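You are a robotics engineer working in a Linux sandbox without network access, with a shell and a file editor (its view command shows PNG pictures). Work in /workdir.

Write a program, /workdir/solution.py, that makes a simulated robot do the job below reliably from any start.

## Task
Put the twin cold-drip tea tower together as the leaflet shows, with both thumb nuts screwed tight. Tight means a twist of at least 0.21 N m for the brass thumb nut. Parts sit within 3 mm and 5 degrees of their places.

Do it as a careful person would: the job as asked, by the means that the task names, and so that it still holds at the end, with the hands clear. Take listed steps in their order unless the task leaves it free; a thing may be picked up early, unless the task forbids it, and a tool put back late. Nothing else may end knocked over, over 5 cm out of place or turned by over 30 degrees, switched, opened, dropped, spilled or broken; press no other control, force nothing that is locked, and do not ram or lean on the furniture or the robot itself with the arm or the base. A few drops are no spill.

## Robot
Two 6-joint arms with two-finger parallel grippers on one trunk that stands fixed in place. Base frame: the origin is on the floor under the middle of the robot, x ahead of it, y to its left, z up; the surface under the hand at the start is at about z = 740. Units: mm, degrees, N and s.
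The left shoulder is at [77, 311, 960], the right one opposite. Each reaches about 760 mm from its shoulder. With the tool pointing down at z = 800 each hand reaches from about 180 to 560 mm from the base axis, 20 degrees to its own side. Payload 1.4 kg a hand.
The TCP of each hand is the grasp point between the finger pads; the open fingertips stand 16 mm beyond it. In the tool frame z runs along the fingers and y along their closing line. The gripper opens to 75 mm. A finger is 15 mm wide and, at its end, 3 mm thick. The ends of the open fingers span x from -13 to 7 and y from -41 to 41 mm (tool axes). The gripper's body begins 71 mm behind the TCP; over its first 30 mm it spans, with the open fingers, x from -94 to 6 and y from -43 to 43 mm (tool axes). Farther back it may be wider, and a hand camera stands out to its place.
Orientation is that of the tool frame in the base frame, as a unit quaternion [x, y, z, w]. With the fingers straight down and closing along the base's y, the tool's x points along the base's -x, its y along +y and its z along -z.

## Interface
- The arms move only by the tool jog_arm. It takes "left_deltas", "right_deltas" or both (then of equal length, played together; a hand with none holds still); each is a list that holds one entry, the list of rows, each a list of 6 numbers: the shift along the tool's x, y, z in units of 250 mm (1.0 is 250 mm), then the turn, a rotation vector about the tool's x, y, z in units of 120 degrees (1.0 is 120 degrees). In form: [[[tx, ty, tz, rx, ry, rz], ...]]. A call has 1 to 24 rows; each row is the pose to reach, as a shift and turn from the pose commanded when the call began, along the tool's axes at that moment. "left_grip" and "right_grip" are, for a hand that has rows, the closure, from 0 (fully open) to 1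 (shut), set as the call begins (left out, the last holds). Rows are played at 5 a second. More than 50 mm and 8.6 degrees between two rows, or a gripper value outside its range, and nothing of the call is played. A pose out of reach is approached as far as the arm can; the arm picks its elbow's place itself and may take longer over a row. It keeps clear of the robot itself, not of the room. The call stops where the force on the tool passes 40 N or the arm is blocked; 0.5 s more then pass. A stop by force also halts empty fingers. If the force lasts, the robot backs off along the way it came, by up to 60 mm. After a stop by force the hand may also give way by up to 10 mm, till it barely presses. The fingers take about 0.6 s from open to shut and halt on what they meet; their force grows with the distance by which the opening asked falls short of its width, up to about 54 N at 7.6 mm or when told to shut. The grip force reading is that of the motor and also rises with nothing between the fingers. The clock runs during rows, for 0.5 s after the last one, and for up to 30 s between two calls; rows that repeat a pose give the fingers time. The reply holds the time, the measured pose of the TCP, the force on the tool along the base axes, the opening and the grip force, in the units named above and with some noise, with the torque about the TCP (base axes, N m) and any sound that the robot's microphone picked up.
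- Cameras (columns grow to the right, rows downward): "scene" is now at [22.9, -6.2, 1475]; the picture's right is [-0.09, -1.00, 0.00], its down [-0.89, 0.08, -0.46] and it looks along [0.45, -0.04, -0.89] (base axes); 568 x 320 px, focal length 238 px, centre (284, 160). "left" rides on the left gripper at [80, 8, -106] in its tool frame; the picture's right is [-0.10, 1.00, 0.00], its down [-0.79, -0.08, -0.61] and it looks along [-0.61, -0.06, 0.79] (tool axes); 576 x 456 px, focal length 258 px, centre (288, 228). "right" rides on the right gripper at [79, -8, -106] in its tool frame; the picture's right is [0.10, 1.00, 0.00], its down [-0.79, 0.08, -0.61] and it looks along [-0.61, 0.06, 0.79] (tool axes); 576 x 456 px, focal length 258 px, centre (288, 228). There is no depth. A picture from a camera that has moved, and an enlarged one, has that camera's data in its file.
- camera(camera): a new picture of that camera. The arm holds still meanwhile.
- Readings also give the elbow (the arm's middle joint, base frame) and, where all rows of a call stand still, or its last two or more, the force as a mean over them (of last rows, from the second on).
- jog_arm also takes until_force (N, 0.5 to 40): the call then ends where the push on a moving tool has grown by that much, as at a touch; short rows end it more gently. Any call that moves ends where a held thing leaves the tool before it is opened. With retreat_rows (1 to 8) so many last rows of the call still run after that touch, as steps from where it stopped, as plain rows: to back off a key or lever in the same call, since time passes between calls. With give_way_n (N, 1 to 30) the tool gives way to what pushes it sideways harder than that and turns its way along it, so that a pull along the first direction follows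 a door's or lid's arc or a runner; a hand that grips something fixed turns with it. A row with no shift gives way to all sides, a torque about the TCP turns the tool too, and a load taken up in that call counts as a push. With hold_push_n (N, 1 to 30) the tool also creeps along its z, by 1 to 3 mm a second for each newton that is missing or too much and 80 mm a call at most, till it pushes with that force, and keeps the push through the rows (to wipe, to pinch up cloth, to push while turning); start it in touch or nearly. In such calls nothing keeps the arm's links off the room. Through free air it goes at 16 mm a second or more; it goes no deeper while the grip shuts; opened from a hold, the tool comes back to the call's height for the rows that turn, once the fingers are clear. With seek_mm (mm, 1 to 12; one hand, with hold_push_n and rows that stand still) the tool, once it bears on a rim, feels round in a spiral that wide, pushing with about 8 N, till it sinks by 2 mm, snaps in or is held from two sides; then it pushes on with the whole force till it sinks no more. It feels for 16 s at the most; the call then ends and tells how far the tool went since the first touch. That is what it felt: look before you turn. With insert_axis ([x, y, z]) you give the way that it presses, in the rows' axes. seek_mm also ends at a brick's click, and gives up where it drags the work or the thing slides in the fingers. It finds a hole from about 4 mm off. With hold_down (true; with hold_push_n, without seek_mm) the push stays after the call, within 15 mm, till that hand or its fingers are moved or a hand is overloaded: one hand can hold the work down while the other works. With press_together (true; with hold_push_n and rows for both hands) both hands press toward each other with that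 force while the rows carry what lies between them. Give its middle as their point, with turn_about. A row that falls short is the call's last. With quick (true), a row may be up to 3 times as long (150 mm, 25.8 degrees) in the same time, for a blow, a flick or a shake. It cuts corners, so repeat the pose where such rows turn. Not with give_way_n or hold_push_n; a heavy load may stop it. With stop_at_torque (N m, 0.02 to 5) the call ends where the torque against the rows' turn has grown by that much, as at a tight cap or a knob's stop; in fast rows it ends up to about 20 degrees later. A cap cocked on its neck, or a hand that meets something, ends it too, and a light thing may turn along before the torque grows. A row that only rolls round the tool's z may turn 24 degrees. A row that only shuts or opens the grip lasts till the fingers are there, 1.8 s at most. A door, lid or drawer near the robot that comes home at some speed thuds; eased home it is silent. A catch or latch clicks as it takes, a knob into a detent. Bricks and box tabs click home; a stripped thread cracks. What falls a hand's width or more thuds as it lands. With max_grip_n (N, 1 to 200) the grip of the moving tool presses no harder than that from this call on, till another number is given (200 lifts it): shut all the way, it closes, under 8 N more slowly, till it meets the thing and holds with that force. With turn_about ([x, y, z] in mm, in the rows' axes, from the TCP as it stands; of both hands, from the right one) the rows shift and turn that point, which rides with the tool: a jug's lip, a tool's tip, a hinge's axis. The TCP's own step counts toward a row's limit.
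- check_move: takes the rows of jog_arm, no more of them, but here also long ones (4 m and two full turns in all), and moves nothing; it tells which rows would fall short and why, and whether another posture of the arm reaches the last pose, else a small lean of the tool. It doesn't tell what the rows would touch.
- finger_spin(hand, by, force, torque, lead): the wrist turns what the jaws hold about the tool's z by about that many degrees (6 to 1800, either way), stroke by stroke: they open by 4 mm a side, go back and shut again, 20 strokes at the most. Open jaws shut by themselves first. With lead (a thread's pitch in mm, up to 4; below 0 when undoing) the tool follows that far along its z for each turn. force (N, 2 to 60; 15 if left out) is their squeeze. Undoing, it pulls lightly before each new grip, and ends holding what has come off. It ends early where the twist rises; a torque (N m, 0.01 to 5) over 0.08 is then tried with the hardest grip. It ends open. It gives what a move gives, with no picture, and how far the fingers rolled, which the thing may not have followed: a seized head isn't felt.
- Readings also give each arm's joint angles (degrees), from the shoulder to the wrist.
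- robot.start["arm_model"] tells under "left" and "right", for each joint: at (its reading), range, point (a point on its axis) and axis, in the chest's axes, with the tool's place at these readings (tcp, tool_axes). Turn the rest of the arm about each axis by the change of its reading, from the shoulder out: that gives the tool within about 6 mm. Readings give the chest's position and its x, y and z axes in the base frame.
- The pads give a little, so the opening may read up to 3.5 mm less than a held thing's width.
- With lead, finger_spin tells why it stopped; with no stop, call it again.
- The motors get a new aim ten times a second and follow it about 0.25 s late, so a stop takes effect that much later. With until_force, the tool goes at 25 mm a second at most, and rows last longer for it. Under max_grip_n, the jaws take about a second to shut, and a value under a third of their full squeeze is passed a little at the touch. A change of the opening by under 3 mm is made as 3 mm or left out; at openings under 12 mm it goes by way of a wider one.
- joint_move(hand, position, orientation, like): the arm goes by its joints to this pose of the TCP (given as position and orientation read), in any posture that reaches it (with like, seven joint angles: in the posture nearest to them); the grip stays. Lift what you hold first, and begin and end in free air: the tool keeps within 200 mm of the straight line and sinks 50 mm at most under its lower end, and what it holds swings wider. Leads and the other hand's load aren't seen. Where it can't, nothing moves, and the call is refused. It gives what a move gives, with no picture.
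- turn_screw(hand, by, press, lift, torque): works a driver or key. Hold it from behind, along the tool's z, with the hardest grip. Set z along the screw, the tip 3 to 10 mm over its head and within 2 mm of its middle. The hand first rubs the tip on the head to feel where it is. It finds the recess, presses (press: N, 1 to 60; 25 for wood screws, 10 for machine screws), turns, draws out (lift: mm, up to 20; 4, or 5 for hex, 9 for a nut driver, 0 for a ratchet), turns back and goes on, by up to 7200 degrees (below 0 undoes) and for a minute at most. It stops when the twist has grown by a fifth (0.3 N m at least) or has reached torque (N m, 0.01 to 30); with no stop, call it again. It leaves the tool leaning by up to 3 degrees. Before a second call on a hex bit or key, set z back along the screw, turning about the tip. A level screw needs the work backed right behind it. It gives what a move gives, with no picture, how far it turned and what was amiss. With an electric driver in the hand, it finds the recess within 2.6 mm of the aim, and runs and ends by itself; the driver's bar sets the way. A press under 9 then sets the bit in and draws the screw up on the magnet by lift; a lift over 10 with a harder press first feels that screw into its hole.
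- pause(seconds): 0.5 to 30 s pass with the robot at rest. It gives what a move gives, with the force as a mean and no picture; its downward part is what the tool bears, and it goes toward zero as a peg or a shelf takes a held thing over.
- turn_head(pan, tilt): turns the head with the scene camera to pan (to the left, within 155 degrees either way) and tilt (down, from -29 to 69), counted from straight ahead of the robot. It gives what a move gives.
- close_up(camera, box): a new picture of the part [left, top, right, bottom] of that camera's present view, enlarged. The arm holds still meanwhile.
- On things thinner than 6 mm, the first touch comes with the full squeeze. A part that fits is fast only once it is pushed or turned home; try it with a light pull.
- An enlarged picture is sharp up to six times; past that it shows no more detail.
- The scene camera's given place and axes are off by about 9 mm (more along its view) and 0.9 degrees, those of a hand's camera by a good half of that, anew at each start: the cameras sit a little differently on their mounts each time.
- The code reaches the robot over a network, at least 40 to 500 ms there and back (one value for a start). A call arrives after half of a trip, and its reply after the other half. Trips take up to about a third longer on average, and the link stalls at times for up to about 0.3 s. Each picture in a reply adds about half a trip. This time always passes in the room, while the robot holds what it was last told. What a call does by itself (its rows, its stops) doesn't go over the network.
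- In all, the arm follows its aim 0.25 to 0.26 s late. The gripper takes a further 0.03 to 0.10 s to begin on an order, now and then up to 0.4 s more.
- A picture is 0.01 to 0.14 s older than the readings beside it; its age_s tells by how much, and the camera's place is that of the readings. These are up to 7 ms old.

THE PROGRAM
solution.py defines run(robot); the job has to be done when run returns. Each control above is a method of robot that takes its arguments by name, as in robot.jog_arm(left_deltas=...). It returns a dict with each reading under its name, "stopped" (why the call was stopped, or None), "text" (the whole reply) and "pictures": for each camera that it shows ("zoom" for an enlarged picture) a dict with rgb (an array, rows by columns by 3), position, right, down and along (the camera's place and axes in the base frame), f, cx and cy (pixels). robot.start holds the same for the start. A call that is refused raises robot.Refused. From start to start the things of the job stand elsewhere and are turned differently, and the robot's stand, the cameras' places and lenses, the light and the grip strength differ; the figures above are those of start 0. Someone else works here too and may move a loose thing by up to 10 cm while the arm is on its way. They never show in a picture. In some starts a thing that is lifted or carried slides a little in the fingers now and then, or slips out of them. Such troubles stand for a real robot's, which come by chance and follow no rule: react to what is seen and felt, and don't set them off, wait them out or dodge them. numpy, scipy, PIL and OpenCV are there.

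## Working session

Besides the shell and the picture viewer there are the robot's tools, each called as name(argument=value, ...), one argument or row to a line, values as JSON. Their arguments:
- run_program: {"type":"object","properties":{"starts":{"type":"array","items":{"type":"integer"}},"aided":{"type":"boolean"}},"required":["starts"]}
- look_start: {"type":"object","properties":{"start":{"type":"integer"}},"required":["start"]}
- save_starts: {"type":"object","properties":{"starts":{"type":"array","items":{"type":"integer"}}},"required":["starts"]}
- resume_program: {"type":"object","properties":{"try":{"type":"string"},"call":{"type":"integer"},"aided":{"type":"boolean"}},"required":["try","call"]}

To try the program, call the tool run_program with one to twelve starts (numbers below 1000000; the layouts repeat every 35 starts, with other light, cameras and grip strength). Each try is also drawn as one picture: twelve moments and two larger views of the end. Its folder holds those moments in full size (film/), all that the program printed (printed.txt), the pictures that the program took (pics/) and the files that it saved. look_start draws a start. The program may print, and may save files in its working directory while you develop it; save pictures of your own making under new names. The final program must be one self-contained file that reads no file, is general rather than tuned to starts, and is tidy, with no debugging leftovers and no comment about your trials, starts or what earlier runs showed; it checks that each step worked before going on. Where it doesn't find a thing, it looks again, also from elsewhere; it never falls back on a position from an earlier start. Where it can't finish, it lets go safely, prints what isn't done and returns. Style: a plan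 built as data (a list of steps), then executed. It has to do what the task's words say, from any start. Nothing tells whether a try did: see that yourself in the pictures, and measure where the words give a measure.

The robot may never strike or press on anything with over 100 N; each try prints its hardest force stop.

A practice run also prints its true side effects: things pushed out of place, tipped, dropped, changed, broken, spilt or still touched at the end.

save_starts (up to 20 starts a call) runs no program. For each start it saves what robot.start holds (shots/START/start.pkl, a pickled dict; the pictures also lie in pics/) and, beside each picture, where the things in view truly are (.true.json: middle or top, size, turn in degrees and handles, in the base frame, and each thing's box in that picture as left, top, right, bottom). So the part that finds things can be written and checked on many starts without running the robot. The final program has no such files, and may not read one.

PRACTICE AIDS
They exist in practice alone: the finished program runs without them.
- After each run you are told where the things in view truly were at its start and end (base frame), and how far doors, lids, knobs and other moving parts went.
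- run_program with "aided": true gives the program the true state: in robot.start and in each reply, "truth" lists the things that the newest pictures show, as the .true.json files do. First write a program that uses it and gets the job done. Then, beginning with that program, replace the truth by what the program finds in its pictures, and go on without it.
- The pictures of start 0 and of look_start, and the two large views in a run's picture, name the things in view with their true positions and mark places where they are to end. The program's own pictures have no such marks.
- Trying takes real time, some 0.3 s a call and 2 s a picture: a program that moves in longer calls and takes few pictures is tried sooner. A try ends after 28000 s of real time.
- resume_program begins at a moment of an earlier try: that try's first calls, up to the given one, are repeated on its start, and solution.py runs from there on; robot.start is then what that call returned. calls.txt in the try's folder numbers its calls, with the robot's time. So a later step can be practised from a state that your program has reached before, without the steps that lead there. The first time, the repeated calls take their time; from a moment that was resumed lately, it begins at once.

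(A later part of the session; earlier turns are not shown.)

```bash
cd /workdir && export OPENBLAS_NUM_THREADS=1 && cat dev/t_lift.py && python3 dev/t_lift.py runs/030_* runs/032_* runs/033_* 2>&1 | tail -40; cat src/60_survey.py
```

```text
import sys;sys.path[:0]=['dev']
from off import *
import pickle,re,glob
for d in sys.argv[1:]:
    L=open(d+'/out.txt').read().split('\n');log=pickle.load(open(d+'/log.pkl','rb'))
    step=0;hand=None
    for l in L:
        if l.startswith('STEP'): step=int(l.split()[1])
        m=re.match(r'  #(\d+) grasp (\w+)',l)
        if m: hand=m.group(2)
        m=re.match(r'  #(\d+) shut',l)
        if m and step>=22:
            n=int(m.group(1));a=log[n][2];b=log[n+1][2]
            P=lambda r:pose(Rotation.from_quat(r[hand+'_orientation']).as_matrix(),r[hand+'_position'])
            print(d[-8:],n,hand,np.round(P(b)[:3,3]-P(a)[:3,3],1),np.round(twist_of(inverse(P(a))@P(b))[3:]/DEG,1),a[hand+'_contact_force'],b[hand+'_contact_force'],a[hand+'_width'],b[hand+'_width'])
start143 989 left [ 0.9  0.7 89.5] [-0.1  0.3 -0.2] [-0.5, 1.8, 0.0] [0.4, 0.1, -2.2] 16.4 16.4
start143 1033 left [ 0.4  0.7 89.6] [-0.   0.4 -0.2] [-0.8, 1.2, 0.9] [-1.1, 1.0, -2.2] 16.4 16.4
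start161 870 left [ 1.6 -2.6 91.4] [ 0.3  0.  -0.4] [-0.8, -1.6, 1.1] [-1.2, -0.2, -2.2] 16.5 16.5
start161 928 left [-0.2  1.7 88.6] [ 0.3  0.3 -0.1] [-3.0, -0.2, 7.0] [-0.3, -0.3, -2.0] 16.5 16.5
start163 1065 left [ 0.3  1.  88.9] [-0.   0.5 -0.2] [2.6, 1.2, 0.3] [-0.1, -0.1, -1.4] 16.6 16.6
start163 1111 left [ 0.3  0.1 91.3] [-0.1  0.5 -0.2] [-1.0, -0.5, 0.1] [0.3, 0.3, -2.4] 16.6 16.6
start164 955 left [ 0.5  0.6 90.9] [ 0.4  0.1 -0.3] [-0.6, -1.2, 0.7] [1.0, -0.7, -0.7] 16.6 16.6
start164 999 left [ 0.6  0.3 90.7] [-0.2  0.4 -0.2] [-1.9, 0.1, 0.8] [0.5, -0.1, -2.0] 16.6 16.6
start166 961 left [ 0.6  0.1 89.9] [-0.   0.5 -0.5] [-2.5, 0.1, 2.0] [0.0, 0.0, -1.4] 16.5 16.5
start166 997 left [-8.1  0.2 54.2] [-0.5  4.8 -5.3] [-5.2, 2.2, 3.9] [-0.5, 0.4, -7.9] 16.5 16.5
start166 1080 left [-0.3  1.2 90. ] [0.3 0.3 0. ] [0.8, 1.1, 0.5] [-0.1, -0.9, -1.0] 16.8 16.5
start167 887 left [ 0.9  0.4 91.4] [ 0.1  0.2 -0.3] [-0.9, -1.0, 0.9] [3.2, 1.3, -3.0] 16.5 16.5
start167 929 left [ 0.1  1.  90.5] [-0.1  0.4 -0.5] [0.4, 0.1, 2.0] [0.7, -0.9, -4.2] 16.5 16.5
start169 877 left [ 0.8  1.  88.9] [-0.2  0.4  0.4] [1.1, 0.4, 1.3] [0.4, -0.3, -1.7] 16.7 16.7
start169 906 left [ 1.8  1.1 89.4] [-0.3  0.6  0.4] [-0.5, 0.2, 1.2] [-0.7, 0.0, -3.0] 16.4 16.4
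start176 931 left [ 1.2 -0.2 89.1] [-0.   0.4 -0.2] [-3.3, -0.4, 1.9] [-0.5, -0.2, -0.6] 16.6 16.6
start176 971 left [ 0.3  0.9 89.6] [ 0.1  0.4 -0.4] [-0.7, 0.4, 0.9] [1.3, 0.2, -3.0] 16.6 16.6
start180 906 left [-8.5  0.8 67.8] [-0.1  4.  -3.9] [-1.2, -0.5, 0.8] [-2.1, 0.1, -1.7] 16.7 16.7
start180 951 left [ 2.   1.5 89.4] [-0.4  0.4 -0.1] [-0.9, 0.0, 1.9] [-2.1, -0.4, -1.8] 16.7 16.3
start181 914 left [ 4.4 -3.8 90.1] [0.1 0.  1.1] [-6.4, 1.6, 5.2] [-4.5, -1.4, -0.9] 16.3 16.3
start181 957 left [ 1.2 -0.3 87.7] [0.2 0.4 0.4] [-1.9, 0.7, 0.6] [-0.1, -0.7, -1.4] 16.7 16.7
start188 1121 left [ 1.4  0.3 89.1] [ 0.1  0.5 -0.5] [-3.4, 1.8, 3.1] [0.5, -0.8, -1.3] 16.3 16.3
start188 1157 left [ 0.4 -1.1 87.9] [-0.   0.3 -0.5] [-1.9, -0.5, 4.5] [-0.9, 0.0, -2.0] 16.5 16.5
start190 904 left [ 1.7 -0.8 90.5] [-0.   0.2  0.2] [-1.2, 1.1, 0.9] [0.0, 0.3, -2.1] 16.6 16.6
start190 945 left [-5.6  1.2 56.6] [-0.9  4.5 -5.2] [-4.5, 2.6, 3.9] [0.2, 0.6, -8.3] 16.6 16.6
start191 892 left [-0.6  0.  85.9] [ 0.2  0.7 -0.2] [-2.2, 0.5, 4.4] [-0.7, -2.0, -0.8] 16.4 16.4
start191 931 left [ 1.  -2.1 89.6] [-0.1  0.3  0.1] [-4.0, 2.7, 5.0] [-0.4, -0.5, -1.4] 16.4 16.4
start207 913 left [ 1.5  0.8 89.8] [-0.   0.6 -0.3] [-1.0, 1.0, 0.9] [-0.4, 0.3, -0.7] 16.8 16.8
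start207 952 right [ 0.1 -1.2 83.5] [ 0.   0.4 -0.3] [-1.6, -2.0, 0.5] [0.0, 0.5, -1.9] 16.4 16.4
start208 868 left [ 0.5 -0.3 90.8] [-0.2  0.4  0.5] [-0.4, 0.2, 0.5] [0.0, 0.4, -2.1] 16.7 16.7
start208 903 left [-12.8   0.4  48. ] [-0.1  6.5 -5.5] [-4.2, 1.2, 3.4] [0.9, 0.0, -7.8] 16.4 16.4


# ---------------------------------------------------------------------------- finding things

FIELD = (110, 900), (-760, 680)
MAP_STEP = 1.2

# Logarithms of red and of blue over green, against the table's, and how far each may stray.
TINTS = {
    "base": (0.18, 0.19, 0.08, 0.10), "shelf": (0.38, 0.00, 0.16, 0.22), "spacer": (0.34, -0.85, 0.16, 0.45),
    "flask": (0.045, 0.06, 0.10, 0.11), "chamber": (0.85, -1.10, 0.35, 0.80), "filter": (0.17, 0.17, 0.08, 0.10),
    "tank": (-0.37, 0.47, 0.28, 0.22), "lid": (0.50, -0.13, 0.22, 0.28), "needle": (1.30, -0.25, 0.55, 0.50),
    "nut": (0.55, -1.30, 0.22, 0.75), "caddy": (0.45, -0.70, 0.20, 0.50), "rack": (0.42, -0.45, 0.14, 0.30),
    "leaflet": (0.19, 0.13, 0.08, 0.10),
}
STOCK = {"leaflet": 1, "caddy": 1, "rack": 1, "shelf": 2, "tank": 2, "chamber": 2, "lid": 2, "filter": 2, "flask": 2,
         "spacer": 4, "nut": 2, "needle": 2}
TOPPLES = {"tank": (48, 70, 90, 180), "chamber": (54, 72, 90, 180), "flask": (90, 180), "filter": (100,),
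           "needle": (85,), "nut": (90,), "spacer": (90,)}
TIPPY, GLASS = {"tank", "chamber"}, {"tank", "chamber", "flask"}
CLEAR = 1.18          # the least merit, from outline and colour, with which a thing counts as found
CADDY_PLACES = ([("spacer", x, 0, 8) for x in (-90, -30, 30, 90)] + [("nut", x, 60, 80) for x in (-90, -30)]
                + [("needle", x, 60, 3) for x in (30, 90)])


def overhead(rig, xs=FIELD[0], ys=FIELD[1], zoom=3.0):
    """The head's view of a part of the table, put together from close-ups and turned to look straight down."""
    eye, size = rig.eye(None), np.array(rig.head_lens["rgb"].shape[1::-1])
    down = pose([[0, -1, 0], [-1, 0, 0], [0, 0, -1]], eye[:3, 3])
    f = (eye[2, 3] - TABLE) / MAP_STEP
    corners = np.array(list(itertools.product(xs, ys, [TABLE])))
    local = apply(inverse(down), corners)[:, :2] / MAP_STEP
    centre, extent = -local.min(0), np.ptp(local, axis=0).astype(int)
    rays = (inverse(eye) @ down)[:3, :3] @ np.array([[1, 0, 0.5 - centre[0]], [0, 1, 0.5 - centre[1]], [0, 0, f]])
    pixels = np.clip(rig.pixels(None, corners), 0, size)
    low, high, span = pixels.min(0), pixels.max(0), np.round(size / zoom)
    starts = [np.clip(np.linspace(a, b - s, int(np.ceil((b - a - 2) / (s - 2)))) if b - a > s else [(a + b - s) / 2], 0, n - s)
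              for a, b, s, n in zip(low, high, span, size)]
    rgb = np.zeros((extent[1], extent[0], 3), np.uint8)
    for corner in itertools.product(*starts):
        tile = rig.snap(None, np.r_[np.floor(corner), np.floor(corner) + span])
        lens = np.array([[tile["f"], 0, tile["cx"] - 0.5], [0, tile["f"], tile["cy"] - 0.5], [0, 0, 1]])
        cv2.warpPerspective(np.ascontiguousarray(tile["rgb"]), lens @ rays, tuple(extent), rgb,
                            cv2.INTER_LINEAR | cv2.WARP_INVERSE_MAP, cv2.BORDER_TRANSPARENT)
    return rig.view(None, rgb, f, centre, camera_pose(rig.head_lens), inverse(eye) @ down)


def table_tint(tints):
    """The tint that prevails among those of points on the table."""
    return np.median(tints[np.abs(tints - np.median(tints, 0)).max(1) < 0.3], 0)


class TableMap:
    """What an overhead view tells of the table: its extent, where it is bare, and what has changed since the first such view."""

    def __init__(self, rig, view):
        self.view, self.camera, self.first = view, rig.eye(None) @ view.turn, rig.map.first if rig.map else view.rgb
        tints = cv2.blur(view.tints(), (5, 5))
        bare = np.abs(tints - table_tint(tints[::9, ::9].reshape(-1, 2))).max(2) < 0.13
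        self.distances = MAP_STEP * cv2.distanceTransform(bare.astype(np.uint8), cv2.DIST_L2, 3)
        corner = self.camera[:2, 3] + MAP_STEP * view.centre[::-1]
        xs, ys = (corner[k] - MAP_STEP * np.flatnonzero((self.distances > 8).mean(1 - k) > 0.12) for k in (0, 1))
        self.extent = np.array([(FIELD[0][0], xs.max()), (ys.min(), ys.max())])
        now, then = (np.log(cv2.blur(np.float32(rgb), (3, 3)) + 15) for rgb in (view.rgb, self.first))
        self.changed = cv2.blur(np.abs(now - then).max(2), (5, 5)) > 0.06

    def look_past(self, things):
        """Takes the table to be bare under and behind the things."""
        bare = np.uint8(self.distances > 0)
        for thing in things:
            outline = thing.centre() + 1.3 * (thing.corners() - thing.centre())
            cv2.fillConvexPoly(bare, cv2.convexHull(np.int32(self.view.project(apply(inverse(self.camera), outline)))), 1)
        self.distances = MAP_STEP * cv2.distanceTransform(bare, cv2.DIST_L2, 3)

    def at(self, image, points):
        return self.view.pick(image, self.view.project(apply(inverse(self.camera), points)))

    def bare_around(self, points):
        """How far it is from beneath each point to the nearest spot that is not bare table."""
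        inside = np.minimum(points[..., :2] - self.extent[:, 0], self.extent[:, 1] - points[..., :2]).min(-1)
        return np.minimum(self.at(self.distances, points * (1, 1, 0) + TABLE * UP), inside - 15)

    def unseen(self, points, things):
        return ~self.view.visible(self.camera, apply(inverse(self.camera), points), planes_of(things))

    def may_be_new(self, points, unseen):
        """Whether something may have come to be at each set of points."""
        return unseen | (self.at(self.changed, points).mean(-1) > 0.6)


def resting_poses(kind, toppled):
    """The ways in which a thing may rest on the table with its middle over the origin."""
    shape = SHAPES[kind]
    if kind in BULKY:
        turns = spin(2, np.arange(*BULKY[kind], 3) * DEG)
    elif toppled:
        turns = [spin(2, a * DEG) @ spin(1, tilt * DEG) for tilt in TOPPLES[kind] for a in range(0, 360, 12 if tilt < 180 else 360)]
    else:
        turns = [np.eye(4)]
    lift = 9 if kind == "shelf" else 0
    return [moved(T, np.r_[-apply(T, shape.centre())[:2], TABLE + lift - apply(T, np.vstack(shape.corners))[:, 2].min()]) for T in turns]


def with_ledges(rig, spots):
    """The spots on the table, and above them those on the flat tops of known things."""
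    layers = [spots]
    for thing in [thing for thing in rig.things if thing.kind in BULKY and thing.kind != "leaflet"]:
        for planes, corners in zip(thing.planes(), thing.shape.corners):
            top = apply(thing.T, corners)[:, 2].max()
            if np.ptp(corners[:, 1]) > 30:
                layers.append(spots[((spots + (top - 4) * UP) @ planes[:, :3].T + planes[:, 3]).max(1) < 0] + (top - TABLE) * UP)
    return np.vstack(layers)


class Scan:
    """The search for one kind of thing in a region of the table that a view shows."""

    def __init__(self, rig, view, kind, region):
        self.rig, self.view, self.kind, self.shape = rig, view, kind, SHAPES[kind]
        self.camera, self.others = rig.eye(view.hand) @ view.turn, planes_of(rig.things)
        self.back, self.step = inverse(self.camera), 8 if kind in BULKY else 3.5
        self.spots = np.stack(np.meshgrid(*(np.arange(*span, self.step) for span in region), 0), -1).reshape(-1, 3)
        ground = apply(self.back, self.spots[::max(1, len(self.spots) // 1500)] + TABLE * UP)
        self.ground = ground[view.visible(self.camera, ground, self.others)]
        self.swatches = np.vstack([self.shape.core()[:16], np.outer([5, 8, 10, 12, 14] * (kind in TIPPY), UP)])

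    def likeness(self):
        """How much each pixel's tint is the kind's. From a hand's camera, sheen may wash it out toward white."""
        tints, (own, white, leeways) = self.view.tints(), np.float32([TINTS[self.kind][:2], TINTS["leaflet"][:2], TINTS[self.kind][2:]])
        tints -= table_tint(self.view.pick(tints, self.view.project(self.ground)))
        alike = [(1 - 0.3 * sheen) / (1 + (((tints - own - sheen * (white - own)) / leeways) ** 2).sum(2) ** 2)
                 for sheen in ((0, 0.35, 0.65) if self.view.hand else (0,))]
        return np.where(self.view.covered, 0.5, np.max(alike, 0))

    def pixels(self, T, points, spots):
        return self.view.project(apply(self.back @ T, points).astype(np.float32) + np.float32(spots @ self.camera[:3, :3])[:, None])

    def colours(self, T, spots):
        return self.view.pick(self.likeness, self.pixels(T, self.swatches, spots)).mean(1)

    def scores(self, T, spots, colours):
        """How much the picture looks like the thing at a pose shifted to each of the spots."""
        points, normals, _, scale = self.view.outline(self.camera, self.shape, moved(T, spots[colours.argmax()]), self.others[:0], 1.75 * self.step)
        if len(points) < 10:
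            return 0 * colours
        blur = min((0, 1.2, 2.5, 5), key=lambda b: abs(b - 0.4 * self.step * scale))
        return self.view.match(self.pixels(T, points, spots), normals, blur) * (0.4 + 0.6 * colours)

    def candidates(self):
        """The poses that look most like the thing, with their scores, best first."""
        if len(self.ground) < 20:
            return []
        mishap, view, groups, found = self.kind in self.rig.lost, self.view, [], []
        poses = resting_poses(self.kind, False) + (resting_poses(self.kind, True) if self.kind in (self.rig.lost | TIPPY) & set(TOPPLES) else [])
        spots = with_ledges(self.rig, self.spots) if mishap else self.spots
        near = apply(poses[0], self.shape.core()).mean(0) + 3 * self.step * np.array([(0, 0, 0), (1, 0, 0), (-1, 0, 0), (0, 1, 0), (0, -1, 0)])
        pixels = self.pixels(np.eye(4), near, spots)
        spots = spots[view.inside(pixels[:, 0], -15) & (view.pick(self.likeness, pixels).max(1) > 0.5)]
        spots = spots[np.any([view.visible(self.camera, apply(self.back, spots + point), self.others) for point in near[1:]], 0)]
        cells = np.floor(spots / (0.042 * self.step * np.median(np.linalg.norm(self.ground, axis=1)))) @ (1, 1000, 0.001)
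        for members in (np.float32(spots[cells == cell]) for cell in np.unique(cells)):
            unseen = mishap and self.rig.map.unseen(members + (TABLE + 12) * UP, self.rig.things)
            for T in poses:
                colours = self.colours(T, members)
                if self.kind not in TIPPY and (members[0, 2] > 0 or not standing(T)):
                    colours *= self.rig.map.may_be_new(apply(T, self.swatches[:8]) + members[:, None], unseen & bool(view.hand))
                if colours.max() > 0.3:
                    good = colours > 0.55 * colours.max()
                    groups.append((T, members[good], colours[good]))
        for T, members, colours in sorted(groups, key=lambda group: -group[2].max())[:600]:
            scores = self.scores(T, members, colours)
            for _ in range(2):
                at = members[scores.argmax()]
                found.append((scores.max(), moved(T, at)))
                scores[np.linalg.norm(members - at, axis=1) < 30] = 0
        return sorted(found, key=lambda entry: -entry[0])

    def merit(self, thing, sighting):
        """How sure it is that a fitted thing is there. What is hidden, unsteady or was refuted before counts against it."""
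        here = np.zeros((1, 3))
        score = self.scores(thing.T, here, self.colours(thing.T, here))[0]
        poise = 0 if standing(thing.T) else -0.05 if thing.T[2, 2] < np.cos(40 * DEG) else -0.3
        refutations = sum(k == self.kind and np.linalg.norm(centre - thing.centre()) < 25 for k, centre in self.rig.refuted)
        sharpness = 2 * (sighting.quality - 0.66) if self.view.hand and self.kind not in GLASS else 0
        missing = max(0, (80 if self.kind in BULKY and self.kind != "leaflet" else 40) - sighting.count)
        TRACE(thing, [sighting.quality, score, sighting.count])
        return sighting.quality + min(score, 0.95) + sharpness + poise - 0.2 * refutations - 0.012 * missing


def overlaps(thing, others):
    inner = np.c_[apply(thing.T, thing.shape.core()), np.ones(len(thing.shape.core()))]
    return any(((other.planes() @ inner.T).max(1).min(0) < -1).mean() > 0.1
               or other.kind == thing.kind and np.linalg.norm(other.centre() - thing.centre()) < 25 for other in others)


def find(rig, view, kind, count, region=FIELD, calibrated=True):
    """Adds up to count things of a kind that the view clearly shows and that are not known yet. Doubtful ones become leads."""
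    scan, fitted, tried, added = Scan(rig, view, kind, region), [], [], []
    for score, T in scan.candidates():
        thing = Thing(SHAPES[kind], T, kind)
        if len(tried) >= 5 * count + 3 or score < 0.25:
            break
        if sum(np.linalg.norm(thing.centre() - centre) < 30 for centre in tried) < (2 if standing(T) else 6) and not overlaps(thing, rig.things):
            tried.append(thing.centre())
            fit = Fit(rig, {thing: 5}, calibrated)
            sighting = fit.spot(view, thing, least=0.5)
            fit.commit()
            if sighting.used:
                fitted.append((scan.merit(thing, sighting), thing))
    for merit, thing in sorted(fitted, key=lambda entry: -entry[0]):
        if len(added) < count and not overlaps(thing, rig.things):
            NOTE("found" if merit > CLEAR else "lead", kind, thing.centre(), float(np.degrees(np.arccos(np.clip(thing.T[2, 2], -1, 1)))), thing.__dict__.get("note"), float(merit))
            if merit > CLEAR:
                added.append(thing)
                rig.things.append(thing)
            elif not view.hand and all(k != kind or np.linalg.norm(place - thing.centre()) > 25 for k, place in rig.leads):
                rig.leads.append((kind, thing.centre()))
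    return added


def locate(rig, views, thing, reaches, against_tower=False, either_way=False):
    """Fits a thing to the views within each of the reaches, if need be end for end too. Gives the best fit or None, and the sightings.

    A shelf is first fitted to the head's view, as a hand's may show no more than its end."""
    outcomes, believed = [], thing.T
    order = sorted(views, key=lambda view: thing.kind == "shelf" and view.hand is not None)
    turned = believed @ moved(spin(1, np.pi), 2 * thing.shape.core().mean(0) * UP)
    for (rank, reach), thing.T in itertools.product(enumerate(reaches), [believed] + [turned] * either_way):
        if rank < 2 or not outcomes:
            fit = Fit(rig, {thing: reach})
            for view in views * against_tower:
                fit.spot_tower(view, {thing}, least=0.4)
            seen = {view: fit.spot(view, thing, least=0.42) for view in order}
            sightings = [seen[view] for view in views]
            NOTE("   locate", thing.kind, reach, [s.quality for s in sightings], [s.count for s in sightings])
            if any(s.used for s in sightings):
                quality = np.average([s.quality for s in sightings], weights=[min(s.count, 100) for s in sightings])
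                outcomes.append((quality - 0.04 * (rank + (thing.T is turned)), fit, sightings))
    thing.T = believed
    return max(outcomes, key=lambda outcome: outcome[0], default=(0, None, sightings))[1:]
```

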